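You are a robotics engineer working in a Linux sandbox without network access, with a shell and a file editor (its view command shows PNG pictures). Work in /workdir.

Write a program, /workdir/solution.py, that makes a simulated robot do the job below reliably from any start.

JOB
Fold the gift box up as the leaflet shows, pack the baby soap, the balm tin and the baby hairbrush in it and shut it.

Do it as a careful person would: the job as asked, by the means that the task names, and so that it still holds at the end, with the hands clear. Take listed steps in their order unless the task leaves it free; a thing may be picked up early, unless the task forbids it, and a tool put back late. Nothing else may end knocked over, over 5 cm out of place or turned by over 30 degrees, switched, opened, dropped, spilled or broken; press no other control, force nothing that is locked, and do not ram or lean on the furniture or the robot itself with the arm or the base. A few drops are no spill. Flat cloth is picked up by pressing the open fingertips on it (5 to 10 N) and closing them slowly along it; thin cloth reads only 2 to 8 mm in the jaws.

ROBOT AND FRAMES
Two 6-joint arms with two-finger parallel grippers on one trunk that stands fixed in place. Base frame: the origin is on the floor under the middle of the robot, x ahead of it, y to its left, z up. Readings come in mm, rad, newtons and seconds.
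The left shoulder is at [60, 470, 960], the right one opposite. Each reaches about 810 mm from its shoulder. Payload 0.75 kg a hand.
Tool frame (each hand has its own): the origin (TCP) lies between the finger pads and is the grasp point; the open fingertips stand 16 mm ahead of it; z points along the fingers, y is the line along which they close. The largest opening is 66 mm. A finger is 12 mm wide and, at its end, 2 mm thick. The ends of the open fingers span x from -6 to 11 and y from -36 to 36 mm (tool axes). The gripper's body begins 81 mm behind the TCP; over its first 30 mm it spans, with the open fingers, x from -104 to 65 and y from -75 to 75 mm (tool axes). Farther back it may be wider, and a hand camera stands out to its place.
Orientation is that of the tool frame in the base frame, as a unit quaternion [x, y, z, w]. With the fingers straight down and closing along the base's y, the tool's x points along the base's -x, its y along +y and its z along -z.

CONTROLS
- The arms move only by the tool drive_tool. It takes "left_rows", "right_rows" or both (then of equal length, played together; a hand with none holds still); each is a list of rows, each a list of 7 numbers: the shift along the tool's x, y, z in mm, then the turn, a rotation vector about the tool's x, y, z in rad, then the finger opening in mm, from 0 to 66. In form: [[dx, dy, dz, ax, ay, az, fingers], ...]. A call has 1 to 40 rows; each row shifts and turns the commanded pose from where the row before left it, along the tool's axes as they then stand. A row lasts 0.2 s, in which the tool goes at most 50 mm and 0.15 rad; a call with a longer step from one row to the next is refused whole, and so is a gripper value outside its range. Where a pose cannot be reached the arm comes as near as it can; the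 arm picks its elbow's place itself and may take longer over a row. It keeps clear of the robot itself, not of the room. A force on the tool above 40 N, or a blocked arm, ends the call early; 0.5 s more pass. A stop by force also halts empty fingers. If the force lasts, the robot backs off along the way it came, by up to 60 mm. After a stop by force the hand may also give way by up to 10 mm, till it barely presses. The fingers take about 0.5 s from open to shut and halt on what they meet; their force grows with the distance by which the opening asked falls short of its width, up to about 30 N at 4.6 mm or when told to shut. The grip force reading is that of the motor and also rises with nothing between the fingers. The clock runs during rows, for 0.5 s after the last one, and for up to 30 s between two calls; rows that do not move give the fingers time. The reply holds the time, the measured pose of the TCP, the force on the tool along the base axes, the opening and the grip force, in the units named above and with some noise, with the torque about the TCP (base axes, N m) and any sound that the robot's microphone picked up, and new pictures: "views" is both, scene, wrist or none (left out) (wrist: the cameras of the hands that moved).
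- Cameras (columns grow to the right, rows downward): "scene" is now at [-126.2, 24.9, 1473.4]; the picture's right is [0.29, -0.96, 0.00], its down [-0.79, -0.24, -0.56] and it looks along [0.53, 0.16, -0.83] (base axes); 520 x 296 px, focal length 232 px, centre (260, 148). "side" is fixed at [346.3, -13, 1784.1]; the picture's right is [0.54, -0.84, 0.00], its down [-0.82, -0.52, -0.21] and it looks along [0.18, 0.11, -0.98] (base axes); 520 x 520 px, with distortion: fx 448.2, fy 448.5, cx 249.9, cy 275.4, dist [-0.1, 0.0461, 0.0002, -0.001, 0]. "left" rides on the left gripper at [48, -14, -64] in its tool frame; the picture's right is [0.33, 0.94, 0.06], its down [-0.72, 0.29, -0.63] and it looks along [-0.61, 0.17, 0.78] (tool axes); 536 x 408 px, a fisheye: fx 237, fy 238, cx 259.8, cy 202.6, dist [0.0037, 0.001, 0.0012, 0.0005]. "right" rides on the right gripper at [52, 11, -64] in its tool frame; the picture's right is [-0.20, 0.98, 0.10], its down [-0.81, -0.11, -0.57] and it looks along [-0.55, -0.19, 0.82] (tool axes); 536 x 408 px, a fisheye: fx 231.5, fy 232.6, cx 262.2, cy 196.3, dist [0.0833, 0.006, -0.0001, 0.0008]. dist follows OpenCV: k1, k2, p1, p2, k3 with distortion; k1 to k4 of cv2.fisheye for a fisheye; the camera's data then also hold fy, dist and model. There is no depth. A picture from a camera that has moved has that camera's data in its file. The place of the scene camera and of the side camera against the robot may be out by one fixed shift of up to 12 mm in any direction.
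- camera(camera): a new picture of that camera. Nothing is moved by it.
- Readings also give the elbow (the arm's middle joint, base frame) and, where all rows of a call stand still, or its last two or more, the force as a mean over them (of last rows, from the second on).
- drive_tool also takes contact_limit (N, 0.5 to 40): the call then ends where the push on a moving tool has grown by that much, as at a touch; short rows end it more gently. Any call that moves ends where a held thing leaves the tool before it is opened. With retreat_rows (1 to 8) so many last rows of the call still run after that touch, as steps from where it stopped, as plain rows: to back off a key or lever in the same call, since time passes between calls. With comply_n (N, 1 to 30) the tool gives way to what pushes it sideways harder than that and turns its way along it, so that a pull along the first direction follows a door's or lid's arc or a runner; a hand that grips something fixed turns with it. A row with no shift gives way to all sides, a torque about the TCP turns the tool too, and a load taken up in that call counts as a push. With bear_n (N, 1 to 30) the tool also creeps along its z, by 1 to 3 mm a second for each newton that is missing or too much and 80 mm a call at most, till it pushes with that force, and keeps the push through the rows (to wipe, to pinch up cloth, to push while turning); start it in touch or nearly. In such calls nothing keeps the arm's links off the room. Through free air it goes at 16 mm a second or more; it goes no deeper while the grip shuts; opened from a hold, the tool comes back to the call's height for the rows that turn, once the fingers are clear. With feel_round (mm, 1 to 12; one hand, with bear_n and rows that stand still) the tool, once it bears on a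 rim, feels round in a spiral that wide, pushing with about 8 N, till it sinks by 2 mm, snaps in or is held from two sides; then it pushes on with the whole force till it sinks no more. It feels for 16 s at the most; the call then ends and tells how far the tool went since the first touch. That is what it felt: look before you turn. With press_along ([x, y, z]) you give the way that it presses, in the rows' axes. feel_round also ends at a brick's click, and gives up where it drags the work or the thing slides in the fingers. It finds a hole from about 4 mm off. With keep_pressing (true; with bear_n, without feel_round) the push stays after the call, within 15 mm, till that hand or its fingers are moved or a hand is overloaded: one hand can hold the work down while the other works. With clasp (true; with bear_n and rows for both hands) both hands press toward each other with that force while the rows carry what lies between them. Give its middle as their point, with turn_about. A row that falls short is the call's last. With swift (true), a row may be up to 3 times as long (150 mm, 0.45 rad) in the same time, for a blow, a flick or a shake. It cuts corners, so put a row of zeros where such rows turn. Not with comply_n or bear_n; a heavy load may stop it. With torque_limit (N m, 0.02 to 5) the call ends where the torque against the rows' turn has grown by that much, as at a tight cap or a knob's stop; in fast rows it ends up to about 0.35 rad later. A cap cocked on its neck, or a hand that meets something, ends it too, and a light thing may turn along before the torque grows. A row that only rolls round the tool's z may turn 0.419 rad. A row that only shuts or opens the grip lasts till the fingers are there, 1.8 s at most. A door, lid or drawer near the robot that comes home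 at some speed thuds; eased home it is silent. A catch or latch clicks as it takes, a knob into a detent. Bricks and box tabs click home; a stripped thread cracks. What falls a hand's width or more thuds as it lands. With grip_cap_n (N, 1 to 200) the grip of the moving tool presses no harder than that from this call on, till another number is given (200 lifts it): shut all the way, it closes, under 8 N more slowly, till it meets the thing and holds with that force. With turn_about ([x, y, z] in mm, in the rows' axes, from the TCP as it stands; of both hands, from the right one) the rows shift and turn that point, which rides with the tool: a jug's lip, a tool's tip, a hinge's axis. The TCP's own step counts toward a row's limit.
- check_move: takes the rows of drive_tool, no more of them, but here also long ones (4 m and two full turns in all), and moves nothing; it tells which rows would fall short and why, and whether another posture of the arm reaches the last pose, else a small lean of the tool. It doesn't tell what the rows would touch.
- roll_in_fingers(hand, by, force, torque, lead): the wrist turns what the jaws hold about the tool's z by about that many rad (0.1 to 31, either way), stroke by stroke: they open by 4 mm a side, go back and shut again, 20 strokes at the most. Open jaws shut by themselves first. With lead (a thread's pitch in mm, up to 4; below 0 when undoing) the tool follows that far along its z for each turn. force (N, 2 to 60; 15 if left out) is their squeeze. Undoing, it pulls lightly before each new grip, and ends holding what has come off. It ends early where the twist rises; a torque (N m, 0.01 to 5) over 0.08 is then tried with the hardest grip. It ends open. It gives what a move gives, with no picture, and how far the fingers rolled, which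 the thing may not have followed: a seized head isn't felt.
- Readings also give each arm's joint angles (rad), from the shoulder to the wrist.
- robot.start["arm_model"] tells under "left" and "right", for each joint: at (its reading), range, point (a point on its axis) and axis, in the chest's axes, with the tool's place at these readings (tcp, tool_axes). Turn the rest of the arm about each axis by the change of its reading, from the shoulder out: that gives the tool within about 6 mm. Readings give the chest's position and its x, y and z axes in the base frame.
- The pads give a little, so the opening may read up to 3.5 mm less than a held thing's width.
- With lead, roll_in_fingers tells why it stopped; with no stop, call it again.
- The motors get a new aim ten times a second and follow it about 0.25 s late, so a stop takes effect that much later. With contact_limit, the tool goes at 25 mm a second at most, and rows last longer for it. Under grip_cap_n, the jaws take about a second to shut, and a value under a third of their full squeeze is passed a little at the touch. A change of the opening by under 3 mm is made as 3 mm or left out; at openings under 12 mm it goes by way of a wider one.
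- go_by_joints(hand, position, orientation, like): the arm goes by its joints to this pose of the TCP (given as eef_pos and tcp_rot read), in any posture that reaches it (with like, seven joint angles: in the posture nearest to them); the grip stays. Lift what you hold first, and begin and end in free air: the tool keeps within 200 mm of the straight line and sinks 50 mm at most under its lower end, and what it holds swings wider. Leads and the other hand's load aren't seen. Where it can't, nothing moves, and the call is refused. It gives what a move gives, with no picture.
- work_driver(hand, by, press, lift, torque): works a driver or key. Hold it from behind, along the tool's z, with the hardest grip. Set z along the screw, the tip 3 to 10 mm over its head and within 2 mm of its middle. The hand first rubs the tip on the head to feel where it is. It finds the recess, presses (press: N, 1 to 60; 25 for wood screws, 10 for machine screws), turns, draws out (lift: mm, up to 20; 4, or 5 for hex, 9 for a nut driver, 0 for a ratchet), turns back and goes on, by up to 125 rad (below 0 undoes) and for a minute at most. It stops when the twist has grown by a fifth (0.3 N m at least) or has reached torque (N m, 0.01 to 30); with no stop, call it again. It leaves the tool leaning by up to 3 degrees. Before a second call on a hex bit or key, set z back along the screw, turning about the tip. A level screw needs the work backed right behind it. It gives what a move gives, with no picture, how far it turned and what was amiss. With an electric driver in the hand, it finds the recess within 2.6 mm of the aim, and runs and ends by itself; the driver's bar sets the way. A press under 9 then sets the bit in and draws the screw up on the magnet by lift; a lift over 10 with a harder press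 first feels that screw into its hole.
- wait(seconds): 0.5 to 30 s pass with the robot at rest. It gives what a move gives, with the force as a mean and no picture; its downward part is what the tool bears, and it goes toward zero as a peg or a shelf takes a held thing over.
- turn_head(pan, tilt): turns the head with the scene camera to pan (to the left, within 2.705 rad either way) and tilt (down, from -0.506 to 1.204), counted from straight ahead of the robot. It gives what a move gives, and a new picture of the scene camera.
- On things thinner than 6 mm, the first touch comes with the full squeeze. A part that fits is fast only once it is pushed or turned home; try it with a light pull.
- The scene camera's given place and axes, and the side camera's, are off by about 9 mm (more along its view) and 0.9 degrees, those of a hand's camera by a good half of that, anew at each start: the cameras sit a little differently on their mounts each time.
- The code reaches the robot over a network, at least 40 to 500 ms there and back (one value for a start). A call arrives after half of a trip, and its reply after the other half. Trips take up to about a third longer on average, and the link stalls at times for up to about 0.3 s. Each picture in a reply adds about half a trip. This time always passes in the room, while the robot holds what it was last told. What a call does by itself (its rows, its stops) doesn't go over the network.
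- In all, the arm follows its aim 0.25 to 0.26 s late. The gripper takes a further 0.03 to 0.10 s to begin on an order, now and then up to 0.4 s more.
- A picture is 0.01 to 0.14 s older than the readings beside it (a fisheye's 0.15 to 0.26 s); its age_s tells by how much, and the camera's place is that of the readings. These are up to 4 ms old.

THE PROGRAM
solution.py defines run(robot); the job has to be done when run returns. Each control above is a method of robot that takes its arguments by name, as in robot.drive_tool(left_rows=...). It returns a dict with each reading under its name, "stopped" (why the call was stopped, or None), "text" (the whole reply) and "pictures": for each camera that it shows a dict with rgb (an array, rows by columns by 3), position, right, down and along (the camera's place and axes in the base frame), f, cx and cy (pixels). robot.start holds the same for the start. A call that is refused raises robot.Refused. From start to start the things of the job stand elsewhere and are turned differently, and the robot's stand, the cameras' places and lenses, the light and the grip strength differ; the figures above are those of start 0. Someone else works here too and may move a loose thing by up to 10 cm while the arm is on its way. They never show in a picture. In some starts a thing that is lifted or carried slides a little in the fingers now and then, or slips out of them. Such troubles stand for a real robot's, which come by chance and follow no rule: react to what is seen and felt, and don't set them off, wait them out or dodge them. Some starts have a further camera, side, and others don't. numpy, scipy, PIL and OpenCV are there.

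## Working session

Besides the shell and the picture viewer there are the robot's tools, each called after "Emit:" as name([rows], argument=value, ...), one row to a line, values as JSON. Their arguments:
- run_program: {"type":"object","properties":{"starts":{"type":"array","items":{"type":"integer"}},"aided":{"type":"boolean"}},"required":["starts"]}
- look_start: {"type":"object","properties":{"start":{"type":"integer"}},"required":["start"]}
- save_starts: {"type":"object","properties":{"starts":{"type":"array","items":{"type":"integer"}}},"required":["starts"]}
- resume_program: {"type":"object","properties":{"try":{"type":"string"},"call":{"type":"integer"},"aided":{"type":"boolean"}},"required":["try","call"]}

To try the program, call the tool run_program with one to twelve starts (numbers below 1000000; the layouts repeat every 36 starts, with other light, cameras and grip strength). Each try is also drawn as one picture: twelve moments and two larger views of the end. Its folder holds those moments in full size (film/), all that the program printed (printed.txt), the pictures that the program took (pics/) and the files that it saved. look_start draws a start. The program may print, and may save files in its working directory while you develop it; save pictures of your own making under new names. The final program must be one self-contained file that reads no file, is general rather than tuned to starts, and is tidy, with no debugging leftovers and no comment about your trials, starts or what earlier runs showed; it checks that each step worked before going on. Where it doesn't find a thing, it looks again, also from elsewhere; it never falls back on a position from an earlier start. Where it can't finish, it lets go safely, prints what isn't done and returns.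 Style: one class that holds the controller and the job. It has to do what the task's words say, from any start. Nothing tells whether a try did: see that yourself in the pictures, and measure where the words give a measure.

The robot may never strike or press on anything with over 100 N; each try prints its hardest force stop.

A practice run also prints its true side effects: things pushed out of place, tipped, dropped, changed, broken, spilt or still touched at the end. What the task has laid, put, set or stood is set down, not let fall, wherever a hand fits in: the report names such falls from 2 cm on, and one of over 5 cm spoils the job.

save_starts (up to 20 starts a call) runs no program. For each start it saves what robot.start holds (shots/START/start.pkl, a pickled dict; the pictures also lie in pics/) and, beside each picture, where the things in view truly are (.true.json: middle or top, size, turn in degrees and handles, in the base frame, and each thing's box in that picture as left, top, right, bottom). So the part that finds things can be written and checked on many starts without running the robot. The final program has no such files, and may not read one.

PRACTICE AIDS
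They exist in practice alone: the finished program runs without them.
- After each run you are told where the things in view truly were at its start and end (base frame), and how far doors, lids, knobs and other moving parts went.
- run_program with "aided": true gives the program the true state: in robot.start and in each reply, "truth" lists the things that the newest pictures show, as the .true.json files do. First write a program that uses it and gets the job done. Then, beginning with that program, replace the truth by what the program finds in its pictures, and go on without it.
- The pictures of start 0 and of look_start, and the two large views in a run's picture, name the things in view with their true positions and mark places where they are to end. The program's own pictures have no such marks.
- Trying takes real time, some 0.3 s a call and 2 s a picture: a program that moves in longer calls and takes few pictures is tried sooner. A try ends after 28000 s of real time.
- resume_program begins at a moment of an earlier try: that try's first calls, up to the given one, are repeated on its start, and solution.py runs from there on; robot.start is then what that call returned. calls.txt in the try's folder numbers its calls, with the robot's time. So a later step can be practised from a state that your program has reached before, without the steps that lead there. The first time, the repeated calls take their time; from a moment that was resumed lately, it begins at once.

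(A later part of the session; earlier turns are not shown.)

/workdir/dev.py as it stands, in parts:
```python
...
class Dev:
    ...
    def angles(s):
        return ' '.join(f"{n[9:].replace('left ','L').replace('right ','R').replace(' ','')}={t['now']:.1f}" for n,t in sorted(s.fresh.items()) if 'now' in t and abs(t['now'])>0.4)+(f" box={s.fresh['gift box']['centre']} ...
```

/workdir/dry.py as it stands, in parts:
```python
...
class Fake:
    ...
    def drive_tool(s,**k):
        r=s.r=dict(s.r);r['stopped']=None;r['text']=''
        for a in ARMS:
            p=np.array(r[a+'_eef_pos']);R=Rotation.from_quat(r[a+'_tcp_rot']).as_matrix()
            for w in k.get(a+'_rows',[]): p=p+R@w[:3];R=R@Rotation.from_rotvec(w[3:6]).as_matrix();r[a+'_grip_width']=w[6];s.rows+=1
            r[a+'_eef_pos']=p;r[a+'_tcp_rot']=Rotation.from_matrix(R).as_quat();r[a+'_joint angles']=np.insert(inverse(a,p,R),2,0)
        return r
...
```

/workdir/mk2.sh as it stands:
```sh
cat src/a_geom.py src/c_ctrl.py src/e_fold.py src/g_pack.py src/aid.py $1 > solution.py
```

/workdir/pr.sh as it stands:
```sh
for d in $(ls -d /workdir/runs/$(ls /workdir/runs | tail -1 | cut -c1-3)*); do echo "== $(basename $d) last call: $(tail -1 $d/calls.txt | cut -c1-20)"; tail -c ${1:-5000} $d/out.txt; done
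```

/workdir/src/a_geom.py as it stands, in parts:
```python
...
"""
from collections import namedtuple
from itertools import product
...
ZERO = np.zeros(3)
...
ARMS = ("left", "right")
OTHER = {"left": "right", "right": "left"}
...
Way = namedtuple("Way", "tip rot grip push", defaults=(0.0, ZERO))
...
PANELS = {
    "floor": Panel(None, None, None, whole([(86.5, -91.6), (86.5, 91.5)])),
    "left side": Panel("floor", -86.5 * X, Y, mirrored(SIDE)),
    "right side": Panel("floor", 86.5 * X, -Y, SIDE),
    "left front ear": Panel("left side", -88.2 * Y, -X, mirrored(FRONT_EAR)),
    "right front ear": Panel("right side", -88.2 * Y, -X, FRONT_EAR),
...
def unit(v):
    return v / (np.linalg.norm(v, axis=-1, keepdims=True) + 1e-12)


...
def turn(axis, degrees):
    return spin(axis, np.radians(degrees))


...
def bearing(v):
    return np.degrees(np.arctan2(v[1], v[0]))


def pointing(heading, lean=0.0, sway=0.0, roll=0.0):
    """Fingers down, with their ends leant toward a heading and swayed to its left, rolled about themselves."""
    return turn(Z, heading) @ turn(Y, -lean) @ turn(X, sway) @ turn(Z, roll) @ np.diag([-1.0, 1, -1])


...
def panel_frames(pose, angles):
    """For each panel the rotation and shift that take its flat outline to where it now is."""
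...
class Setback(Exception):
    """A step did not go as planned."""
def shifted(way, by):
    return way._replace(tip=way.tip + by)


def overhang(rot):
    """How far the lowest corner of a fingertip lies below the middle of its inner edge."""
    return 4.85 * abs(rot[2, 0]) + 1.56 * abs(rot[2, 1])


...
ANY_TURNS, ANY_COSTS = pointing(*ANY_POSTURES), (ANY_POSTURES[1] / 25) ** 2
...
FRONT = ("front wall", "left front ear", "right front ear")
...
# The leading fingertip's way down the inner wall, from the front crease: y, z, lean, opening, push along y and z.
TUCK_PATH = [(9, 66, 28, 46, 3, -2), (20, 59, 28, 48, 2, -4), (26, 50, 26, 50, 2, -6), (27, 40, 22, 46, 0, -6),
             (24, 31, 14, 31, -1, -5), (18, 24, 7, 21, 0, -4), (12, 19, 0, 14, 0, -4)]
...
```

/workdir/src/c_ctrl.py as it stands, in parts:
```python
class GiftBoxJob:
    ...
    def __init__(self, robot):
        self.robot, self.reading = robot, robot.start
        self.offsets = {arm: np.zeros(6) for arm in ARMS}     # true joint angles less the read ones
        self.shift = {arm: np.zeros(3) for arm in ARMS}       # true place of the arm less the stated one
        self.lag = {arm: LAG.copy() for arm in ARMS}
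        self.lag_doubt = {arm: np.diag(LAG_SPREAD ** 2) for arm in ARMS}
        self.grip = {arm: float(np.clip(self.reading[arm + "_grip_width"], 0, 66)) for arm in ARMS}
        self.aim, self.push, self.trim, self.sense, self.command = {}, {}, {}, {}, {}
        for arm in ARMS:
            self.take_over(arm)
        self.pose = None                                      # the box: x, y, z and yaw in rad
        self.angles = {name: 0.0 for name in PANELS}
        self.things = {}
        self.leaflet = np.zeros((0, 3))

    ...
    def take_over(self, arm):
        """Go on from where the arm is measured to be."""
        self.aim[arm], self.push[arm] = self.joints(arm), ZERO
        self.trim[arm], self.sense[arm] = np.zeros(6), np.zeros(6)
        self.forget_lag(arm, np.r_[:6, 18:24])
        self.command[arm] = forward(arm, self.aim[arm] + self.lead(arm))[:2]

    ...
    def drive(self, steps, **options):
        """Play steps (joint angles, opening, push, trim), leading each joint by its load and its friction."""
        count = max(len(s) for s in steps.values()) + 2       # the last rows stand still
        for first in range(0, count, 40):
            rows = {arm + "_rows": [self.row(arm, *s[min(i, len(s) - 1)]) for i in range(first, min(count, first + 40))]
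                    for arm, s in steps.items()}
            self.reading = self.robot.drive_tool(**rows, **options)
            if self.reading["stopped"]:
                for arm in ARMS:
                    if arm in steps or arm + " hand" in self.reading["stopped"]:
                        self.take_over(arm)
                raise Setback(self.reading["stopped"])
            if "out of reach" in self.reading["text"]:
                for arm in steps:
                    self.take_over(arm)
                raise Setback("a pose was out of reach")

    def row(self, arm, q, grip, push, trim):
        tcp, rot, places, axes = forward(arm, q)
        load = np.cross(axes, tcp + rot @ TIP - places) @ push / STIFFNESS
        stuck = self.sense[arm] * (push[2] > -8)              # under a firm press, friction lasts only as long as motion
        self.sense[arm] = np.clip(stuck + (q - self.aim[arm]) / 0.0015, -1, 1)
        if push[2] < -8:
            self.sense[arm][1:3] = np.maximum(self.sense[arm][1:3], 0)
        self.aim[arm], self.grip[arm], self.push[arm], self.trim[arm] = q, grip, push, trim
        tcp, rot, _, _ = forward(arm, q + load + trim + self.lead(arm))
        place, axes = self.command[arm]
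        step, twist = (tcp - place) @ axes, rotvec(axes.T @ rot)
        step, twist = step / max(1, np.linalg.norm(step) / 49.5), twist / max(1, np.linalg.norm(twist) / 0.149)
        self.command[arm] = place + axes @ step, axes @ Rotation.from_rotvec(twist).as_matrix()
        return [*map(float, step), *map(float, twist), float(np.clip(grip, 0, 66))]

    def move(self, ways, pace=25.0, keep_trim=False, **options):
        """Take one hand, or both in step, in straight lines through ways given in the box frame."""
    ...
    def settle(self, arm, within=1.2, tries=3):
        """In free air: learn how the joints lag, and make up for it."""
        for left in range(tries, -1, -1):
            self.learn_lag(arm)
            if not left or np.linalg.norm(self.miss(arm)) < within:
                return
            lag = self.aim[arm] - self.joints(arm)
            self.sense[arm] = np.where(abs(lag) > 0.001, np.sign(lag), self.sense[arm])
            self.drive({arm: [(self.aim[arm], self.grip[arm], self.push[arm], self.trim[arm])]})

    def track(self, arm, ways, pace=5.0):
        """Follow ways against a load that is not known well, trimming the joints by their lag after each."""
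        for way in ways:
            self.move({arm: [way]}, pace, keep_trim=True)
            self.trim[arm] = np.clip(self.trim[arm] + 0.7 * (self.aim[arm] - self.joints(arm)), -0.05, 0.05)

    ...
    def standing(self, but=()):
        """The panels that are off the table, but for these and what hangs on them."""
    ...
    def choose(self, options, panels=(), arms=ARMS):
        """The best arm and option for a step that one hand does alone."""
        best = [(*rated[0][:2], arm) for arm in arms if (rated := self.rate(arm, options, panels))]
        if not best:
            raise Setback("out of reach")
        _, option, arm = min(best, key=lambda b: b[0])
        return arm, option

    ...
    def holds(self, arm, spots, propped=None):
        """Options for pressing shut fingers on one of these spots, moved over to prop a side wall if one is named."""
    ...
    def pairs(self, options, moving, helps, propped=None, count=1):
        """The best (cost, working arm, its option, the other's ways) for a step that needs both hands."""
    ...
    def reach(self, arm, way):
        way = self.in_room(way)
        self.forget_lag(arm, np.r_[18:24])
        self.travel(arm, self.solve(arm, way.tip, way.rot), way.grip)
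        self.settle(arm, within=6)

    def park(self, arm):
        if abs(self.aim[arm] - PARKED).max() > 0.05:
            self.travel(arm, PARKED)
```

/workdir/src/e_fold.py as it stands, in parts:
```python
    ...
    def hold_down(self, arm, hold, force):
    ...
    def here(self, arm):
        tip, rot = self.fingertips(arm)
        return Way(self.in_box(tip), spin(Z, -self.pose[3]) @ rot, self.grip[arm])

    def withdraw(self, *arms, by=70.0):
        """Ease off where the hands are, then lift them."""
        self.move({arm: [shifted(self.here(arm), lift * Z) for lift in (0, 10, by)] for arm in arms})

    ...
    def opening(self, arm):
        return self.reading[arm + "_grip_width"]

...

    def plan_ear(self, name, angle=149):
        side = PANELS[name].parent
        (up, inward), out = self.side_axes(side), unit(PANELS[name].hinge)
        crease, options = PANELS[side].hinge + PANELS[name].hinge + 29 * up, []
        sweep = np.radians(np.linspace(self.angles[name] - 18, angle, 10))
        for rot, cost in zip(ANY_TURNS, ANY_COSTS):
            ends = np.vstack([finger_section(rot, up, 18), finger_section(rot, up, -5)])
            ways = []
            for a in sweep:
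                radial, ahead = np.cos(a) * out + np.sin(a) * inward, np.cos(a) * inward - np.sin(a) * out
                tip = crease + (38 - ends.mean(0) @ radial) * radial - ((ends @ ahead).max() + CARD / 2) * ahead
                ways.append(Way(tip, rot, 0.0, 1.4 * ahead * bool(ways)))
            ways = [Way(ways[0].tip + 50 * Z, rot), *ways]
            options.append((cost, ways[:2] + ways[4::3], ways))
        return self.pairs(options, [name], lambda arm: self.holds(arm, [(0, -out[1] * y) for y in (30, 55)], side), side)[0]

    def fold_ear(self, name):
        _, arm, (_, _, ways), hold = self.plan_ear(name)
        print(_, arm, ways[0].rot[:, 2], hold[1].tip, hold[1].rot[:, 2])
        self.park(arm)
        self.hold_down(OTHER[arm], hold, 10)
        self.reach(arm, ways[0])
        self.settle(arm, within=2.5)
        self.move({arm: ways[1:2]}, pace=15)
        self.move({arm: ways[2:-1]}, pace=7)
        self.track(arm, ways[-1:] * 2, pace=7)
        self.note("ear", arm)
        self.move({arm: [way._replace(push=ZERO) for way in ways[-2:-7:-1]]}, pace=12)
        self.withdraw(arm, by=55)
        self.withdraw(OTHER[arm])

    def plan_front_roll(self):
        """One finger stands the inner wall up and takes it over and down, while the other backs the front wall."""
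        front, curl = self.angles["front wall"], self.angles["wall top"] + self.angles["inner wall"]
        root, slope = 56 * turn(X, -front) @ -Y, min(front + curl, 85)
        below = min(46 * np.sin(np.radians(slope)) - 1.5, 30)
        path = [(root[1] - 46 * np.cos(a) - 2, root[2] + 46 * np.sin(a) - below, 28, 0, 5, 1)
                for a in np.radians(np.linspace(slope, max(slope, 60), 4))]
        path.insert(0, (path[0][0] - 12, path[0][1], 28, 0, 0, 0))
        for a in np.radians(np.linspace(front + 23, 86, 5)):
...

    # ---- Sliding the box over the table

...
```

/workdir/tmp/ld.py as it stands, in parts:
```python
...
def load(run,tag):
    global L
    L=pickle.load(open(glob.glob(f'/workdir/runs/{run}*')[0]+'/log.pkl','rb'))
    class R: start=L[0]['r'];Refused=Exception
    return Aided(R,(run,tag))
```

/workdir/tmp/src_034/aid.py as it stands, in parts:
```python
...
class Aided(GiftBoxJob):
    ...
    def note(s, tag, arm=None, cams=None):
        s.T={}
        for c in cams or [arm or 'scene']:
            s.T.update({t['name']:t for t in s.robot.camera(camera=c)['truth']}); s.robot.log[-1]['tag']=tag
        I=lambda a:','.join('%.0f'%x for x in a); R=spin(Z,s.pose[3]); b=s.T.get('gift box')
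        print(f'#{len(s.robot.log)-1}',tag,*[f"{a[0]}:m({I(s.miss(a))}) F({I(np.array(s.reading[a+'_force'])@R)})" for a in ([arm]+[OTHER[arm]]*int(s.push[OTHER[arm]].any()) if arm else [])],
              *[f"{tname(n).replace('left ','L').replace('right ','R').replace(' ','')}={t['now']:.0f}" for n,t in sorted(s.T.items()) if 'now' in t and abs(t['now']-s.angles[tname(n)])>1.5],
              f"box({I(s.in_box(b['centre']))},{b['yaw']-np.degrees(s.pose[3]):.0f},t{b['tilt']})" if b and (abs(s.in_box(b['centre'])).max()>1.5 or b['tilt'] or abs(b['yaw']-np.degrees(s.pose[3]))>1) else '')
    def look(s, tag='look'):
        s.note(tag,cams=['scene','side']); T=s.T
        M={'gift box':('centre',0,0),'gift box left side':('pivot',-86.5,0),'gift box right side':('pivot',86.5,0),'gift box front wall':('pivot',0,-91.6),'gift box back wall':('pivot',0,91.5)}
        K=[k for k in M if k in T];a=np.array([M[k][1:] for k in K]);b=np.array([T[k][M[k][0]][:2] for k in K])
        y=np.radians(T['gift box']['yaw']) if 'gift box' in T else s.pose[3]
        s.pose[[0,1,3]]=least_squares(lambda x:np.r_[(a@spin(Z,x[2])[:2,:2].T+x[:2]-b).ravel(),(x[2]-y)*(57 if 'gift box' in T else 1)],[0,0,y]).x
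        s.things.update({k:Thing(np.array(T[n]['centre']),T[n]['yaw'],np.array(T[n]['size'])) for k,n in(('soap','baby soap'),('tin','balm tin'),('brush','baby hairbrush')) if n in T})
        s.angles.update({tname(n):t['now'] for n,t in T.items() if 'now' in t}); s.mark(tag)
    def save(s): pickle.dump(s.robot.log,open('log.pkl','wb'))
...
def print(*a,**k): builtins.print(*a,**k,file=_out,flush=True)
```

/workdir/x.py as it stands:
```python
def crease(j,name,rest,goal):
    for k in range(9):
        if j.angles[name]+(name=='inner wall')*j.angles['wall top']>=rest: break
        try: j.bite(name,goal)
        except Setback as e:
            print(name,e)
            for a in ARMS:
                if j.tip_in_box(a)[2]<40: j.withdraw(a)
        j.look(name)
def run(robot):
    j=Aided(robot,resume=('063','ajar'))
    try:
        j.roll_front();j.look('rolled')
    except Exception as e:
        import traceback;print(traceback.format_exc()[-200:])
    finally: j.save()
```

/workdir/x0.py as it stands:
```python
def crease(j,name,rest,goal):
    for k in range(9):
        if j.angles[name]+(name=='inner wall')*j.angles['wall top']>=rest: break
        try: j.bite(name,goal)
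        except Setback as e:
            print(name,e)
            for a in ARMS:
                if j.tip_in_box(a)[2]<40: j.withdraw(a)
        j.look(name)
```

```bash
cd /workdir && export OMP_NUM_THREADS=1
python3 - <<'E'
s=open('src/a_geom.py').read()
a=s.index("TUCK_PATH =");b=s.index("Jaws =")
s=s[:a]+'''TUCK_PATH = [(5, 66, 30, 30, 8, -3), (13, 64, 30, 34, 9, -6), (19, 58, 30, 36, 5, -8), (22, 50, 28, 33, 2, -8),
             (22, 41, 22, 27, 0, -7), (19, 33, 14, 22, 0, -6), (15, 26, 7, 17, 0, -5), (12, 19, 0, 13, 0, -5)]
'''+s[b:]
open('src/a_geom.py','w').write(s)
s=open('src/e_fold.py').read()
a=s.index("    def plan_front_roll");b=s.index("    # ---- Sliding")
s=s[:a]+'''    def true_side(self, side):
        """Set a side wall upright by pressing one of its ears down to the floor."""
        frames, options = panel_frames(np.zeros(4), self.angles), []
        for name, panel in PANELS.items():
            if panel.parent == side:
                spot = frames[name][1] + frames[name][0] @ (133.6 * unit(PANELS[side].hinge) + 120 * unit(panel.hinge))
                for rot, cost in zip(ANY_TURNS, ANY_COSTS):
                    if abs(rot[1, 0]) > 0.85 and abs(rot[2, 0]) < 0.1:
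                        down = Way(np.r_[spot[:2], 45.5 + overhang(rot)], rot)
                        options.append((cost, [shifted(down, 45 * Z), down], None))
        arm, (_, (above, down), _) = self.choose(options, self.standing(but=[side]))
        self.park(OTHER[arm])
        self.reach(arm, above)
        self.move({arm: [shifted(down, 13 * Z)]})
        self.settle(arm)
        self.move({arm: [down._replace(push=-2 * Z)]}, pace=3)
        self.note("trued", arm, [arm, "side"])
        self.withdraw(arm)

    def plan_front(self, path):
        """A hand that takes its leading fingertip along a path round the front crease, and one that holds the box."""
        options = []
        for x, sway, roll in product((-35, 0, 35), (-32, -16, 0, 16, 32), (-90, 90)):
            ways = []
            for y, z, lean, grip, *push in path:
                rot = turn(X, lean) @ pointing(90, 0, sway, roll)
                tip = PANELS["front wall"].hinge + [x, y, z + overhang(rot)] - grip / 2 * turn(X, lean) @ Y
                ways.append(Way(tip, rot, grip, np.r_[0, push]))
            ways = [shifted(ways[0], 60 * Z), *ways]
            options.append(((sway / 22) ** 2 + (x / 50) ** 2, ways[-1::-2], ways))
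        return self.pairs(options, FRONT, lambda arm: self.holds(arm, list(product((-25, 0, 25), (10, 35, 55)))))[0]

    def begin_front(self, path, force):
        cost, arm, (_, _, ways), hold = self.plan_front(path)
        print(cost, arm, ways[0].tip, ways[0].rot[:, 2], hold[1].tip, hold[1].rot[:, 2])
        self.park(arm)
        self.hold_down(OTHER[arm], hold, force)
        self.reach(arm, ways[0])
        self.move({arm: ways[1:2]})
        self.settle(arm, within=2)
        return arm, ways[2:]

    def front_edge(self):
        rot, shift = panel_frames(np.zeros(4), self.angles)["inner wall"]
        return (shift + rot @ [0, -195, 0] - PANELS["front wall"].hinge)[1:]

    def raise_front(self):
        """Take the inner wall's edge on a fingertip round the front crease."""
        y, z = self.front_edge()
        below = min(z - 1.5, 12)
        path = [(y - 14, z - below, 28, 0, 0, 0), (y - 1, z - below, 28, 0, 4, 0)]
        for a in np.radians(np.arange(bearing([-y, z]) + 14, 108, 12)):
            path.append((-92 * np.cos(a) - 2, 92 * np.sin(a) - below, 28, 0, np.interp(a, (0.4, 1), (5, 2)), 0))
        arm, ways = self.begin_front(path, 16)
        for way in ways:
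            self.track(arm, [way])
            self.note("raise", arm, [arm, "side"])
        self.move({arm: [shifted(way, 15 * Z)._replace(push=ZERO) for way in ways[-2:-5:-1]]})
        self.withdraw(arm, by=40)
        self.withdraw(OTHER[arm])

    def roll_front(self):
        """One finger takes the inner wall over the ears and down, while the other backs the front wall."""
        y, z = self.front_edge()
        arc = np.radians(np.linspace(self.angles["front wall"] + 8, 86, 4))
        path = [(y - 16, 66 * np.sin(arc[0]), 30, 30, 0, 0)] + [(-66 * np.cos(a), 66 * np.sin(a), 30, 30, 2, 0) for a in arc]
        arm, ways = self.begin_front(path + TUCK_PATH, 20)
        for way in ways:
            self.track(arm, [way])
            self.note("roll %.0f" % self.opening(arm), arm, [arm, "side"])
        self.move({arm: [ways[-1]._replace(grip=0.0)] * 6}, grip_cap_n=15)
        self.note("pinch %.1f" % self.opening(arm), arm, [arm, "side"])
        self.move({arm: [self.here(arm)._replace(grip=66.0)] * 4})
        self.withdraw(arm)
        self.withdraw(OTHER[arm])

'''+s[b:]
s=s.replace("angle=149","angle=156").replace("        print(_, arm, ways[0].rot[:, 2], hold[1].tip, hold[1].rot[:, 2])\n","")
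open('src/e_fold.py','w').write(s)
E
cat x0.py - > x.py <<'E'
def run(robot):
    j=Aided(robot,resume=('063','ajar'))
    try:
        for n in('left front ear','right front ear'): j.fold_ear(n);j.look(n)
        j.raise_front();j.look('raised')
        for n in('left side','right side'): j.true_side(n);j.look(n)
        j.roll_front();j.look('rolled')
    except Exception as e:
        import traceback;print(traceback.format_exc()[-400:])
    finally: j.save()
E
sh mk2.sh x.py
```

```text
(no output)
```

Emit:
resume_program(try="063_start32", call=341, aided=true)

```text
start 32: the program ran to its end; ended at 933 s after 129 calls; force stops 0; side effects: gift box is still touched; gift box front is still touched; gift box inner is still touched; picture: runs/072_start32/film.png
truly, at the start (base frame, mm): gift box middle [457.0, 95.0, 740.0], turned 14.0 degrees; baby soap middle [346.0, -157.0, 750.0], turned 79.0 degrees; gift box inside top [457.0, 97.0, 741.0], turned 14.0 degrees; balm tin middle [319.0, -75.0, 748.0], turned 162.0 degrees; baby hairbrush middle [639.0, -236.0, 748.0], turned 158.0 degrees; gift box left side middle [349.0, 68.0, 740.0], turned to 0.0 degrees (shut 90.0, open 0.0); gift box left back ear middle [322.0, 181.0, 740.0], turned to 0.0 degrees (shut 90.0, open 0.0); gift box left front ear middle [378.0, -46.0, 740.0], turned to -0.0 degrees (shut 90.0, open 0.0); gift box inner wall middle [498.0, -72.0, 740.0], turned to 0.0 degrees (shut 90.0, open 0.0); gift box back wall middle [429.0, 208.0, 740.0], turned to -0.0 degrees (shut 90.0, open 0.0); gift box front wall middle [485.0, -18.0, 740.0], turned to -0.0 degrees (shut 90.0, open 0.0); gift box wall top middle [492.0, -45.0, 740.0], turned to -0.0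 degrees (shut 90.0, open 0.0); gift box right side middle [565.0, 122.0, 740.0], turned to 0.0 degrees (shut 90.0, open 0.0); gift box left lid wing middle [304.0, 294.0, 740.0], turned to 0.0 degrees (shut 90.0, open 0.0); gift box lid middle [402.0, 315.0, 740.0], turned to 0.0 degrees (shut 90.0, open 0.0); gift box right back ear middle [537.0, 234.0, 740.0], turned to 0.0 degrees (shut 90.0, open 0.0)
truly, at the end (base frame, mm): gift box middle [418.0, 39.0, 740.0], turned 3.0 degrees; baby soap middle [379.0, -303.0, 750.0], turned 14.0 degrees; gift box inside top [418.0, 41.0, 741.0], turned 3.0 degrees; balm tin middle [487.0, -310.0, 748.0], turned 103.0 degrees; baby hairbrush middle [639.0, -236.0, 748.0], turned 158.0 degrees; gift box wall top middle [424.0, -50.0, 788.0], turned to 95.7 degrees (shut 90.0, open 0.0); gift box front wall middle [424.0, -53.0, 764.0], turned to 88.8 degrees (shut 90.0, open 0.0); gift box inner wall middle [423.0, -38.0, 766.0], turned to 63.9 degrees (shut 90.0, open 0.0); gift box right back ear middle [471.0, 132.0, 763.0], turned to 87.7 degrees (shut 90.0, open 0.0); gift box back wall middle [411.0, 155.0, 740.0], turned to 0.0 degrees (shut 90.0, open 0.0); gift box right side middle [504.0, 44.0, 764.0], turned to 91.5 degrees (shut 90.0, open 0.0); gift box left back ear middle [354.0, 127.0, 763.0], turned to 82.4 degrees (shut 90.0, open 0.0); gift box left side middle [333.0, 34.0, 764.0], turned to 91.5 degrees (shut 90.0, open 0.0); gift box lid middle [405.0, 266.0, 740.0], turned to -0.0 degrees (shut 90.0, open 0.0); gift box right lid wing middle [506.0, 275.0, 740.0], turned to 0.0 degrees (shut 90.0, open 0.0); gift box left lid wing middle [304.0, 263.0, 740.0], turned to 0.0 degrees (shut 90.0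, open 0.0)
truly, parts that move: gift box left side turns from 90 (shut) to 0 (open) degrees: 0 at the start, 0 to 92 on the way, 91.5 at the end; gift box left back ear turns from 90 (shut) to 0 (open) degrees: 0 at the start, 0 to 82.6 on the way, 82.4 at the end; gift box left front ear turns from 90 (shut) to 0 (open) degrees: -0 at the start, -0 to 153.9 on the way, 89.6 at the end; gift box inner wall turns from 90 (shut) to 0 (open) degrees: 0 at the start, 0 to 63.9 on the way, 63.9 at the end; gift box back wall turns from 90 (shut) to 0 (open) degrees: -0 at the start, -0 to -0 on the way, 0 at the end; gift box front wall turns from 90 (shut) to 0 (open) degrees: -0 at the start, -0 to 91.1 on the way, 88.8 at the end; gift box wall top turns from 90 (shut) to 0 (open) degrees: -0 at the start, -0.1 to 95.7 on the way, 95.7 at the end; gift box right side turns from 90 (shut) to 0 (open) degrees: 0 at the start, 0 to 92 on the way, 91.5 at the end
```

```bash
cd /workdir && sh pr.sh 5000
```

```text
== 072_start32 last call: 470 932.6 s drive_to
#11 ear r:m(0,3,1) F(-1,-2,1) l:m(1,2,1) F(0,0,8) Lfrontear=154 
#16 left front ear Lfrontear=90 
#27 ear r:m(2,1,2) F(-2,-2,0) l:m(1,-1,0) F(3,-3,10) Rfrontear=155 Rside=79 
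#32 right front ear Rfrontear=90 Rside=79 
1.2009151925595354 right [ -35.   -207.25   62.23] [ 0.    0.47 -0.88] [ 0.   10.    2.67] [-0.21 -0.16 -0.97]
#42 raise r:m(-1,-1,-2) F(-5,-8,3) l:m(-1,2,-0) F(2,-0,16) innerwall=14 
#45 raise r:m(4,3,7) F(-3,-7,1) l:m(2,4,0) F(0,1,14) innerwall=39 walltop=12 box(4,3,0,1,t0)
#48 raise r:m(4,1,2) F(1,-3,-1) l:m(2,4,0) F(-1,1,17) frontwall=8 innerwall=39 walltop=12 box(4,3,0,1,t0)
#51 raise r:m(3,-2,-1) F(2,-2,-2) l:m(2,4,0) F(1,0,16) frontwall=17 innerwall=39 walltop=12 box(4,3,0,1,t0)
#54 raise r:m(3,-3,0) F(2,-3,-2) l:m(2,4,0) F(-1,1,16) frontwall=27 innerwall=41 walltop=12 box(4,3,0,1,t0)
#57 raise r:m(-2,0,-3) F(-2,-5,2) l:m(2,4,0) F(0,1,17) frontwall=45 innerwall=39 walltop=12 box(4,3,0,1,t0)
#60 raise r:m(-3,2,-1) F(-1,-3,1) l:m(2,4,0) F(1,1,16) frontwall=63 innerwall=34 walltop=9 box(4,3,0,1,t0)
#63 raise r:m(-1,2,-1) F(-1,-5,1) l:m(2,4,0) F(0,1,16) frontwall=79 innerwall=31 walltop=8 box(4,3,0,1,t0)
#66 raise r:m(-2,0,0) F(-3,-4,2) l:m(2,4,0) F(1,1,16) frontwall=91 innerwall=31 Lfrontear=94 Rfrontear=94 walltop=8 box(4,3,0,1,t0)
#71 raised frontwall=48 innerwall=21 box(4,4,0,1,t0)
#79 trued l:m(2,-1,2) F(-0,0,7) Lside=92 box(-8,-0,0,0,t0)
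#82 left side Lside=92 box(-8,-0,0,0,t0)
#88 trued l:m(-5,-3,1) F(-3,0,6) Rbackear=93 Rside=92 box(6,0,0,0,t0)
#91 right side Rside=92 box(6,0,0,0,t0)
4.312512761058702 right [ -35.   -174.19  107.8 ] [ 0.    0.5  -0.87] [25.  55.   1.5] [ 0.  0. -1.]
#101 roll 30 r:m(-2,3,3) F(-2,-1,1) l:m(-2,2,0) F(0,-0,22) frontwall=59 
#104 roll 30 r:m(-1,-0,-1) F(-2,-3,1) l:m(-2,2,0) F(-1,1,20) frontwall=64 
#107 roll 30 r:m(0,-0,1) F(-2,-3,2) l:m(-2,2,0) F(0,0,21) frontwall=74 
#110 roll 30 r:m(1,-0,-1) F(-3,-2,2) l:m(-2,2,0) F(-0,1,21) frontwall=83 
#113 roll 29 r:m(-4,4,-1) F(-2,-6,2) l:m(-2,2,0) F(0,1,21) frontwall=91 innerwall=29 walltop=8 
#116 roll 34 r:m(-4,1,-2) F(-3,-9,6) l:m(-2,2,0) F(1,1,20) frontwall=91 innerwall=38 walltop=17 
#119 roll 37 r:m(-4,-1,-2) F(-3,-4,7) l:m(-1,2,0) F(-1,1,21) frontwall=91 innerwall=39 walltop=36 
#122 roll 34 r:m(-2,0,-1) F(-4,-2,5) l:m(-1,2,0) F(0,0,22) frontwall=91 innerwall=38 walltop=61 
#125 roll 28 r:m(3,-0,-1) F(-3,-0,6) l:m(-1,2,0) F(-1,1,22) frontwall=88 innerwall=38 walltop=84 
#128 roll 22 r:m(3,1,3) F(-4,-1,6) l:m(-1,2,0) F(-0,-0,20) frontwall=88 innerwall=45 walltop=91 
n.py", line 365, in move
    self.drive(steps, **options)
    ~~~~~~~~~~^^^^^^^^^^^^^^^^^^
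  File "solution.py", line 827, in drive
    super().drive(steps, **o)
    ~~~~~~~~~~~~~^^^^^^^^^^^^
  File "solution.py", line 327, in drive
    raise Setback(self.reading["stopped"])
<run_path>.Setback: stopped in row 4 (right hand): the held thing left the tool; the commanded pose is now the measured one
```

```bash
cd /workdir && export OMP_NUM_THREADS=1
python3 - <<'E'
s=open('src/c_ctrl.py').read()
a=s.index("        count = max(len(s) for s in steps.values()) + 2");b=s.index("    def row(")
s=s[:a]+'''        first, count = 0, max(len(s) for s in steps.values()) + 2     # the last rows stand still
        while first < count:
            rows = {arm + "_rows": [self.row(arm, *s[min(i, len(s) - 1)]) for i in range(first, min(count, first + 40))]
                    for arm, s in steps.items()}
            self.reading = self.robot.drive_tool(**rows, **options)
            stop, short = self.reading["stopped"] or "", "out of reach" in self.reading["text"]
            for arm in ARMS:
                if (stop or short) and (arm in steps or arm + " hand" in stop):
                    self.take_over(arm)
            if short or stop and (self.carrying or "left the tool" not in stop):
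                raise Setback(stop or "a pose was out of reach")
            first += int(row[1]) if (row := re.search(r"row (\\d+)", stop)) else 40

'''+s[b:]
s=s.replace("        self.things = {}\n","        self.things, self.carrying = {}, None\n")
open('src/c_ctrl.py','w').write(s)
s=open('src/a_geom.py').read()
s=s.replace("from collections import","import re\nfrom collections import")
open('src/a_geom.py','w').write(s)
E
cat x0.py - > x.py <<'E'
def run(robot):
    j=Aided(robot,resume=('072','right side'))
    try:
        j.roll_front();j.look('rolled')
    except Exception as e:
        import traceback;print(traceback.format_exc()[-400:])
    finally: j.save()
E
sh mk2.sh x.py
```

```text
(no output)
```

Emit:
resume_program(try="072_start32", call=432, aided=true)

```text
start 32: the program ran to its end; ended at 949 s after 51 calls; force stops 0; side effects: none; picture: runs/073_start32/film.png
truly, at the start (base frame, mm): gift box middle [457.0, 95.0, 740.0], turned 14.0 degrees; baby soap middle [346.0, -157.0, 750.0], turned 79.0 degrees; gift box inside top [457.0, 97.0, 741.0], turned 14.0 degrees; balm tin middle [319.0, -75.0, 748.0], turned 162.0 degrees; baby hairbrush middle [639.0, -236.0, 748.0], turned 158.0 degrees; gift box left side middle [349.0, 68.0, 740.0], turned to 0.0 degrees (shut 90.0, open 0.0); gift box left back ear middle [322.0, 181.0, 740.0], turned to 0.0 degrees (shut 90.0, open 0.0); gift box left front ear middle [378.0, -46.0, 740.0], turned to -0.0 degrees (shut 90.0, open 0.0); gift box inner wall middle [498.0, -72.0, 740.0], turned to 0.0 degrees (shut 90.0, open 0.0); gift box back wall middle [429.0, 208.0, 740.0], turned to -0.0 degrees (shut 90.0, open 0.0); gift box front wall middle [485.0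, -18.0, 740.0], turned to -0.0 degrees (shut 90.0, open 0.0); gift box wall top middle [492.0, -45.0, 740.0], turned to -0.0 degrees (shut 90.0, open 0.0); gift box right side middle [565.0, 122.0, 740.0], turned to 0.0 degrees (shut 90.0, open 0.0); gift box left lid wing middle [304.0, 294.0, 740.0], turned to 0.0 degrees (shut 90.0, open 0.0); gift box lid middle [402.0, 315.0, 740.0], turned to 0.0 degrees (shut 90.0, open 0.0); gift box right back ear middle [537.0, 234.0, 740.0], turned to 0.0 degrees (shut 90.0, open 0.0)
truly, at the end (base frame, mm): gift box middle [418.0, 36.0, 740.0], turned 3.0 degrees; baby soap middle [379.0, -303.0, 750.0], turned 14.0 degrees; gift box inside top [418.0, 37.0, 741.0], turned 3.0 degrees; balm tin middle [487.0, -310.0, 748.0], turned 103.0 degrees; baby hairbrush middle [639.0, -236.0, 748.0], turned 158.0 degrees; gift box inner wall middle [424.0, -64.0, 799.0], turned to 34.2 degrees (shut 90.0, open 0.0); gift box wall top middle [425.0, -84.0, 782.0], turned to 57.2 degrees (shut 90.0, open 0.0); gift box left front ear middle [367.0, -56.0, 763.0], turned to 89.3 degrees (shut 90.0, open 0.0); gift box front wall middle [425.0, -71.0, 759.0], turned to 52.4 degrees (shut 90.0, open 0.0); gift box right back ear middle [471.0, 128.0, 763.0], turned to 87.6 degrees (shut 90.0, open 0.0); gift box right side middle [504.0, 41.0, 764.0], turned to 91.5 degrees (shut 90.0, open 0.0); gift box right front ear middle [480.0, -49.0, 763.0], turned to 89.3 degrees (shut 90.0, open 0.0); gift box left side middle [332.0, 31.0, 764.0], turned to 91.5 degrees (shut 90.0, open 0.0); gift box back wall middle [411.0, 152.0, 740.0], turned to -0.0 degrees (shut 90.0, open 0.0); gift box left back ear middle [354.0, 124.0, 763.0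], turned to 82.3 degrees (shut 90.0, open 0.0); gift box lid middle [405.0, 263.0, 740.0], turned to 0.0 degrees (shut 90.0, open 0.0)
truly, parts that move: gift box left side turns from 90 (shut) to 0 (open) degrees: 0 at the start, 0 to 92 on the way, 91.5 at the end; gift box left back ear turns from 90 (shut) to 0 (open) degrees: 0 at the start, 0 to 82.6 on the way, 82.3 at the end; gift box left front ear turns from 90 (shut) to 0 (open) degrees: -0 at the start, -0 to 153.9 on the way, 89.3 at the end; gift box inner wall turns from 90 (shut) to 0 (open) degrees: 0 at the start, 0 to 61.5 on the way, 34.2 at the end; gift box back wall turns from 90 (shut) to 0 (open) degrees: -0 at the start, -0 to -0 on the way, -0 at the end; gift box front wall turns from 90 (shut) to 0 (open) degrees: -0 at the start, -0 to 91.1 on the way, 52.4 at the end; gift box wall top turns from 90 (shut) to 0 (open) degrees: -0 at the start, -0.1 to 97.9 on the way, 57.2 at the end; gift box right side turns from 90 (shut) to 0 (open) degrees: 0 at the start, 0 to 92 on the way, 91.5 at the end
```

```bash
cd /workdir && sh pr.sh 1500
```

```text
== 073_start32 last call: 483 948.5 s camera
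4.3125127563146135 right [ -35.   -174.19  107.8 ] [ 0.    0.5  -0.87] [25.  55.   1.5] [ 0.  0. -1.]
#10 roll 30 r:m(-2,3,3) F(-2,-1,1) l:m(-2,2,1) F(-1,1,22) frontwall=59 
#13 roll 30 r:m(-1,-1,-1) F(-3,-2,-1) l:m(-2,2,1) F(-2,1,22) frontwall=64 
#16 roll 30 r:m(-1,-0,-0) F(-3,-2,0) l:m(-2,2,1) F(0,0,22) frontwall=73 
#19 roll 30 r:m(2,0,1) F(-3,-3,1) l:m(-2,2,1) F(-0,0,21) frontwall=83 
#22 roll 29 r:m(-4,2,-2) F(-2,-7,2) l:m(-2,2,1) F(-1,1,21) frontwall=91 innerwall=27 walltop=8 
#25 roll 34 r:m(-4,1,-3) F(-4,-10,5) l:m(-2,2,1) F(-1,1,20) frontwall=91 innerwall=38 Lfrontear=105 Rfrontear=105 walltop=20 
#28 roll 36 r:m(-5,-1,-1) F(-5,-6,6) l:m(-1,2,1) F(0,0,20) frontwall=91 innerwall=38 Lfrontear=105 Rfrontear=105 walltop=37 
#31 roll 33 r:m(0,1,1) F(-1,-1,4) l:m(-0,3,1) F(-1,2,22) frontwall=91 innerwall=35 Lfrontear=98 Rfrontear=98 walltop=59 
#34 roll 27 r:m(1,1,-1) F(-4,-2,6) l:m(-0,2,1) F(-1,-0,22) frontwall=90 innerwall=36 walltop=87 
#37 roll 22 r:m(0,0,0) F(-0,-1,5) l:m(-0,3,1) F(-0,0,2) frontwall=88 innerwall=38 walltop=98 
#40 roll 18 r:m(2,1,-0) F(-2,-1,9) l:m(-2,2,1) F(-2,1,-0) frontwall=89 innerwall=61 walltop=98 
#43 roll 18 r:m(1,2,5) F(-2,-3,14) l:m(-2,2,1) F(-1,1,1) frontwall=89 innerwall=61 walltop=98 
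#46 pinch 18.1 r:m(2,2,5) F(-2,-2,14) l:m(-2,2,1) F(-1,2,-0) frontwall=89 innerwall=62 walltop=97 
#51 rolled frontwall=52 innerwall=34 walltop=57 box(-0,-3,0,-1,t0)
```

```bash
cd /workdir && export OMP_NUM_THREADS=1
python3 - <<'E'
s=open('src/c_ctrl.py').read()
a=s.index("            stop, short =");b=s.index("            first += int")
s=s[:a]+'''            stop, short = self.reading["stopped"] or "", "out of reach" in self.reading["text"]
            if stop:                                          # a stop relaxes both arms
                steps = {arm: steps.get(arm, [self.step(arm)]) for arm in ARMS}
            for arm in steps if stop or short else ():
                self.take_over(arm)
            if short or stop and (self.carrying or "left the tool" not in stop):
                raise Setback(stop or "a pose was out of reach")
'''+s[b:]
s=s.replace('''    def row(self''','''    def step(self, arm):
        return self.aim[arm], self.grip[arm], self.push[arm], self.trim[arm]

    def row(self''')
s=s.replace("self.drive({arm: [(self.aim[arm], self.grip[arm], self.push[arm], self.trim[arm])]})","self.drive({arm: [self.step(arm)]})")
open('src/c_ctrl.py','w').write(s)
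s=open('src/a_geom.py').read()
a=s.index("TUCK_PATH =");b=s.index("Jaws =")
s=s[:a]+'''TUCK_PATH = [(4, 66, 30, 30, 6, -3), (12, 64, 30, 34, 7, -6), (19, 58, 30, 36, 4, -7), (22, 50, 28, 33, 2, -7),
             (22, 42, 22, 27, 0, -6), (18, 37, 14, 21, 0, 0), (13, 35, 7, 15, 0, 3), (9, 34, 0, 10, 0, 3)]
'''+s[b:]
open('src/a_geom.py','w').write(s)
s=open('src/e_fold.py').read()
s=s.replace('''        self.note("pinch %.1f" % self.opening(arm), arm, [arm, "side"])
''','''        self.note("pinch %.1f" % self.opening(arm), arm, [arm, "side"])
        self.move({arm: [ways[-1]._replace(grip=12.0, push=ZERO)] * 3 + [shifted(ways[-1], -18 * Z)._replace(grip=12.0, push=-5 * Z)]}, pace=4)
        self.note("down %.1f" % self.opening(arm), arm, [arm, "side"])
        self.move({arm: [self.here(arm)._replace(grip=0.0)] * 6}, grip_cap_n=15)
        self.note("pinch %.1f" % self.opening(arm), arm, [arm, "side"])
''')
s=s.replace('''        self.move({arm: ways[1:2]})
        self.settle(arm, within=2)
        return''','''        self.move({arm: ways[1:2]}, grip_cap_n=22)
        self.settle(arm, within=2)
        return''')
open('src/e_fold.py','w').write(s)
E
sh mk2.sh x.py
```

```text
(no output)
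```

Emit:
resume_program(try="072_start32", call=432, aided=true)

```text
start 32: the program ran to its end; ended at 953 s after 55 calls; force stops 0; side effects: none; picture: runs/074_start32/film.png
truly, at the start (base frame, mm): gift box middle [457.0, 95.0, 740.0], turned 14.0 degrees; baby soap middle [346.0, -157.0, 750.0], turned 79.0 degrees; gift box inside top [457.0, 97.0, 741.0], turned 14.0 degrees; balm tin middle [319.0, -75.0, 748.0], turned 162.0 degrees; baby hairbrush middle [639.0, -236.0, 748.0], turned 158.0 degrees; gift box left side middle [349.0, 68.0, 740.0], turned to 0.0 degrees (shut 90.0, open 0.0); gift box left back ear middle [322.0, 181.0, 740.0], turned to 0.0 degrees (shut 90.0, open 0.0); gift box left front ear middle [378.0, -46.0, 740.0], turned to -0.0 degrees (shut 90.0, open 0.0); gift box inner wall middle [498.0, -72.0, 740.0], turned to 0.0 degrees (shut 90.0, open 0.0); gift box back wall middle [429.0, 208.0, 740.0], turned to -0.0 degrees (shut 90.0, open 0.0); gift box front wall middle [485.0, -18.0, 740.0], turned to -0.0 degrees (shut 90.0, open 0.0); gift box wall top middle [492.0, -45.0, 740.0], turned to -0.0 degrees (shut 90.0, open 0.0); gift box right side middle [565.0, 122.0, 740.0], turned to 0.0 degrees (shut 90.0, open 0.0); gift box left lid wing middle [304.0, 294.0, 740.0], turned to 0.0 degrees (shut 90.0, open 0.0); gift box lid middle [402.0, 315.0, 740.0], turned to 0.0 degrees (shut 90.0, open 0.0); gift box right back ear middle [537.0, 234.0, 740.0], turned to 0.0 degrees (shut 90.0, open 0.0)
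truly, at the end (base frame, mm): gift box middle [418.0, 39.0, 740.0], turned 4.0 degrees; baby soap middle [379.0, -303.0, 750.0], turned 14.0 degrees; gift box inside top [417.0, 41.0, 741.0], turned 4.0 degrees; balm tin middle [487.0, -310.0, 748.0], turned 103.0 degrees; baby hairbrush middle [639.0, -236.0, 748.0], turned 158.0 degrees; gift box inner wall middle [424.0, -61.0, 799.0], turned to 33.1 degrees (shut 90.0, open 0.0); gift box right side middle [503.0, 45.0, 764.0], turned to 91.5 degrees (shut 90.0, open 0.0); gift box wall top middle [425.0, -81.0, 782.0], turned to 57.4 degrees (shut 90.0, open 0.0); gift box right back ear middle [470.0, 132.0, 763.0], turned to 87.7 degrees (shut 90.0, open 0.0); gift box left front ear middle [366.0, -52.0, 763.0], turned to 89.3 degrees (shut 90.0, open 0.0); gift box front wall middle [424.0, -67.0, 759.0], turned to 52.1 degrees (shut 90.0, open 0.0); gift box left back ear middle [353.0, 128.0, 763.0], turned to 82.4 degrees (shut 90.0, open 0.0); gift box left side middle [332.0, 34.0, 764.0], turned to 91.5 degrees (shut 90.0, open 0.0); gift box back wall middle [410.0, 156.0, 740.0], turned to -0.0 degrees (shut 90.0, open 0.0); gift box lid middle [404.0, 266.0, 740.0], turned to -0.0 degrees (shut 90.0, open 0.0); gift box right lid wing middle [504.0, 276.0, 740.0], turned to 0.0 degrees (shut 90.0, open 0.0)
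truly, parts that move: gift box left side turns from 90 (shut) to 0 (open) degrees: 0 at the start, 0 to 91.9 on the way, 91.5 at the end; gift box left back ear turns from 90 (shut) to 0 (open) degrees: 0 at the start, 0 to 82.5 on the way, 82.4 at the end; gift box left front ear turns from 90 (shut) to 0 (open) degrees: -0 at the start, -0 to 95.5 on the way, 89.3 at the end; gift box inner wall turns from 90 (shut) to 0 (open) degrees: 0 at the start, 0 to 63.1 on the way, 33.1 at the end; gift box back wall turns from 90 (shut) to 0 (open) degrees: -0 at the start, -0 to -0 on the way, -0 at the end; gift box front wall turns from 90 (shut) to 0 (open) degrees: -0 at the start, -0 to 90.8 on the way, 52.1 at the end; gift box wall top turns from 90 (shut) to 0 (open) degrees: -0 at the start, -0 to 97.5 on the way, 57.4 at the end; gift box right side turns from 90 (shut) to 0 (open) degrees: 0 at the start, 0 to 91.9 on the way, 91.5 at the end
```

```bash
cd /workdir && sh pr.sh 1700
```

```text
== 074_start32 last call: 487 952.9 s camera
2.943882302723811 right [ -35.   -174.19  107.8 ] [ 0.    0.5  -0.87] [25.   10.    2.09] [-0.05 -0.36 -0.93]
#8 roll 30 r:m(1,3,2) F(-1,-2,0) l:m(-1,3,0) F(-1,2,19) frontwall=58 
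#11 roll 30 r:m(-0,2,1) F(-2,-3,-0) l:m(-1,3,0) F(-2,2,20) frontwall=66 
#14 roll 30 r:m(-0,0,0) F(-3,-4,0) l:m(-1,3,0) F(-1,2,18) frontwall=74 
#17 roll 30 r:m(0,-1,0) F(-2,-3,-0) l:m(-1,3,0) F(-2,2,19) frontwall=82 
#20 roll 30 r:m(-4,3,-0) F(-2,-5,1) l:m(-1,3,0) F(-1,2,20) frontwall=90 innerwall=26 walltop=6 
#23 roll 33 r:m(-4,0,-2) F(-5,-7,7) l:m(-1,3,0) F(-0,1,17) frontwall=91 innerwall=38 Lfrontear=93 walltop=14 
#26 roll 36 r:m(-3,-1,-2) F(-5,-6,8) l:m(-1,3,0) F(1,1,19) frontwall=91 innerwall=40 Lfrontear=96 walltop=40 
#29 roll 34 r:m(0,1,-1) F(-4,-3,6) l:m(-1,3,0) F(-1,2,21) frontwall=91 innerwall=38 Lfrontear=95 walltop=60 
#32 roll 28 r:m(3,1,0) F(-4,-0,6) l:m(-1,3,0) F(-1,2,20) frontwall=88 innerwall=38 walltop=80 
#35 roll 22 r:m(0,0,0) F(2,0,5) frontwall=88 innerwall=47 walltop=83 
#38 roll 16 r:m(0,0,0) F(-0,-0,3) frontwall=88 innerwall=57 walltop=90 
#41 roll 13 r:m(3,1,3) F(-4,-4,4) frontwall=89 innerwall=63 walltop=96 
#44 pinch 12.7 r:m(3,2,4) F(-3,-2,4) frontwall=89 innerwall=63 walltop=96 
#47 down 14.3 r:m(4,3,17) F(-6,-7,27) frontwall=89 innerwall=61 walltop=97 
#50 pinch 14.3 r:m(0,-0,0) F(1,-1,1) frontwall=89 innerwall=61 walltop=97 
#55 rolled frontwall=52 innerwall=33 walltop=57 
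```

```bash
cd /workdir && export OMP_NUM_THREADS=1
python3 - <<'E'
s=open('src/c_ctrl.py').read()
s=s.replace('''            first += int(row[1]) if (row := re.search(r"row (\\d+)", stop)) else 40''','''            first = min(first + int(row[1]), count - 2) if (row := re.search(r"row (\\d+)", stop)) else first + 40''')
open('src/c_ctrl.py','w').write(s)
s=open('src/a_geom.py').read()
a=s.index("TUCK_PATH =");b=s.index("Jaws =")
s=s[:a]+'''TUCK_PATH = [(4, 66, 30, 44, 6, -3), (12, 64, 30, 44, 7, -6), (19, 58, 30, 44, 4, -7), (26, 49, 28, 44, 2, -6),
             (33, 38, 20, 39, 0, -4), (36, 25, 10, 39, 0, -3), (30, 15, 2, 32, 0, -2), (21, 10, -2, 23, 0, 0),
             (14, 9, -2, 15, 0, 0), (9, 9, -2, 10, 0, 0)]
'''+s[b:]
open('src/a_geom.py','w').write(s)
s=open('src/e_fold.py').read()
a=s.index("        self.move({arm: [ways[-1]._replace(grip=12.0");b=s.index("        self.move({arm: [self.here(arm)._replace(grip=66.0)] * 4})")
s=s[:a]+s[b:]
s=s.replace("* 6}, grip_cap_n=15)","* 6})").replace("30, 30, ","30, 44, ")
s=s.replace('''            self.note("roll %.0f"''','''            if way.tip[1] > -100: self.note("roll %.0f"''')
open('src/e_fold.py','w').write(s)
E
sh mk2.sh x.py; grep -i stop runs/074*/calls.txt | cut -c1-200 | head -5; python3 - <<'E'
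import pickle
L=pickle.load(open('/workdir/runs/074_start32/log.pkl','rb'))
for i,e in enumerate(L):
    if e['r'].get('stopped'): print(i,e['r']['stopped'])
E
```

```text
33 stopped in row 4 (right hand): the held thing left the tool; the commanded pose is now the measured one
36 stopped in row 4 (right hand): the held thing left the tool; the commanded pose is now the measured one
```

Emit:
resume_program(try="072_start32", call=432, aided=true)

```text
start 32: the program ran to its end; ended at 952 s after 50 calls; force stops 0; side effects: none; picture: runs/075_start32/film.png
truly, at the start (base frame, mm): gift box middle [457.0, 95.0, 740.0], turned 14.0 degrees; baby soap middle [346.0, -157.0, 750.0], turned 79.0 degrees; gift box inside top [457.0, 97.0, 741.0], turned 14.0 degrees; balm tin middle [319.0, -75.0, 748.0], turned 162.0 degrees; baby hairbrush middle [639.0, -236.0, 748.0], turned 158.0 degrees; gift box left side middle [349.0, 68.0, 740.0], turned to 0.0 degrees (shut 90.0, open 0.0); gift box left back ear middle [322.0, 181.0, 740.0], turned to 0.0 degrees (shut 90.0, open 0.0); gift box left front ear middle [378.0, -46.0, 740.0], turned to -0.0 degrees (shut 90.0, open 0.0); gift box inner wall middle [498.0, -72.0, 740.0], turned to 0.0 degrees (shut 90.0, open 0.0); gift box back wall middle [429.0, 208.0, 740.0], turned to -0.0 degrees (shut 90.0, open 0.0); gift box front wall middle [485.0, -18.0, 740.0], turned to -0.0 degrees (shut 90.0, open 0.0); gift box wall top middle [492.0, -45.0, 740.0], turned to -0.0 degrees (shut 90.0, open 0.0); gift box right side middle [565.0, 122.0, 740.0], turned to 0.0 degrees (shut 90.0, open 0.0); gift box left lid wing middle [304.0, 294.0, 740.0], turned to 0.0 degrees (shut 90.0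, open 0.0); gift box lid middle [402.0, 315.0, 740.0], turned to 0.0 degrees (shut 90.0, open 0.0); gift box right back ear middle [537.0, 234.0, 740.0], turned to 0.0 degrees (shut 90.0, open 0.0)
truly, at the end (base frame, mm): gift box middle [418.0, 38.0, 740.0], turned 3.0 degrees; baby soap middle [379.0, -303.0, 750.0], turned 14.0 degrees; gift box inside top [418.0, 40.0, 741.0], turned 3.0 degrees; balm tin middle [487.0, -310.0, 748.0], turned 103.0 degrees; baby hairbrush middle [639.0, -236.0, 748.0], turned 158.0 degrees; gift box inner wall middle [424.0, -60.0, 798.0], turned to 38.3 degrees (shut 90.0, open 0.0); gift box wall top middle [425.0, -82.0, 782.0], turned to 56.9 degrees (shut 90.0, open 0.0); gift box front wall middle [425.0, -68.0, 759.0], turned to 52.4 degrees (shut 90.0, open 0.0); gift box right back ear middle [471.0, 131.0, 763.0], turned to 87.7 degrees (shut 90.0, open 0.0); gift box left back ear middle [354.0, 127.0, 763.0], turned to 82.4 degrees (shut 90.0, open 0.0); gift box left front ear middle [367.0, -53.0, 763.0], turned to 89.4 degrees (shut 90.0, open 0.0); gift box back wall middle [411.0, 155.0, 740.0], turned to -0.0 degrees (shut 90.0, open 0.0); gift box right side middle [504.0, 44.0, 764.0], turned to 91.6 degrees (shut 90.0, open 0.0); gift box left side middle [333.0, 33.0, 764.0], turned to 91.6 degrees (shut 90.0, open 0.0); gift box lid middle [405.0, 265.0, 740.0], turned to 0.0 degrees (shut 90.0, open 0.0); gift box right lid wing middle [506.0, 275.0, 740.0], turned to 0.0 degrees (shut 90.0, open 0.0)
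truly, parts that move: gift box left side turns from 90 (shut) to 0 (open) degrees: 0 at the start, 0 to 91.9 on the way, 91.6 at the end; gift box left back ear turns from 90 (shut) to 0 (open) degrees: 0 at the start, 0 to 82.5 on the way, 82.4 at the end; gift box left front ear turns from 90 (shut) to 0 (open) degrees: -0 at the start, -0 to 103.8 on the way, 89.4 at the end; gift box inner wall turns from 90 (shut) to 0 (open) degrees: 0 at the start, 0 to 68.8 on the way, 38.3 at the end; gift box back wall turns from 90 (shut) to 0 (open) degrees: -0 at the start, -0 to -0 on the way, -0 at the end; gift box front wall turns from 90 (shut) to 0 (open) degrees: -0 at the start, -0 to 91.1 on the way, 52.4 at the end; gift box wall top turns from 90 (shut) to 0 (open) degrees: -0 at the start, -0 to 98.1 on the way, 56.9 at the end; gift box right side turns from 90 (shut) to 0 (open) degrees: 0 at the start, 0 to 91.9 on the way, 91.6 at the end
```

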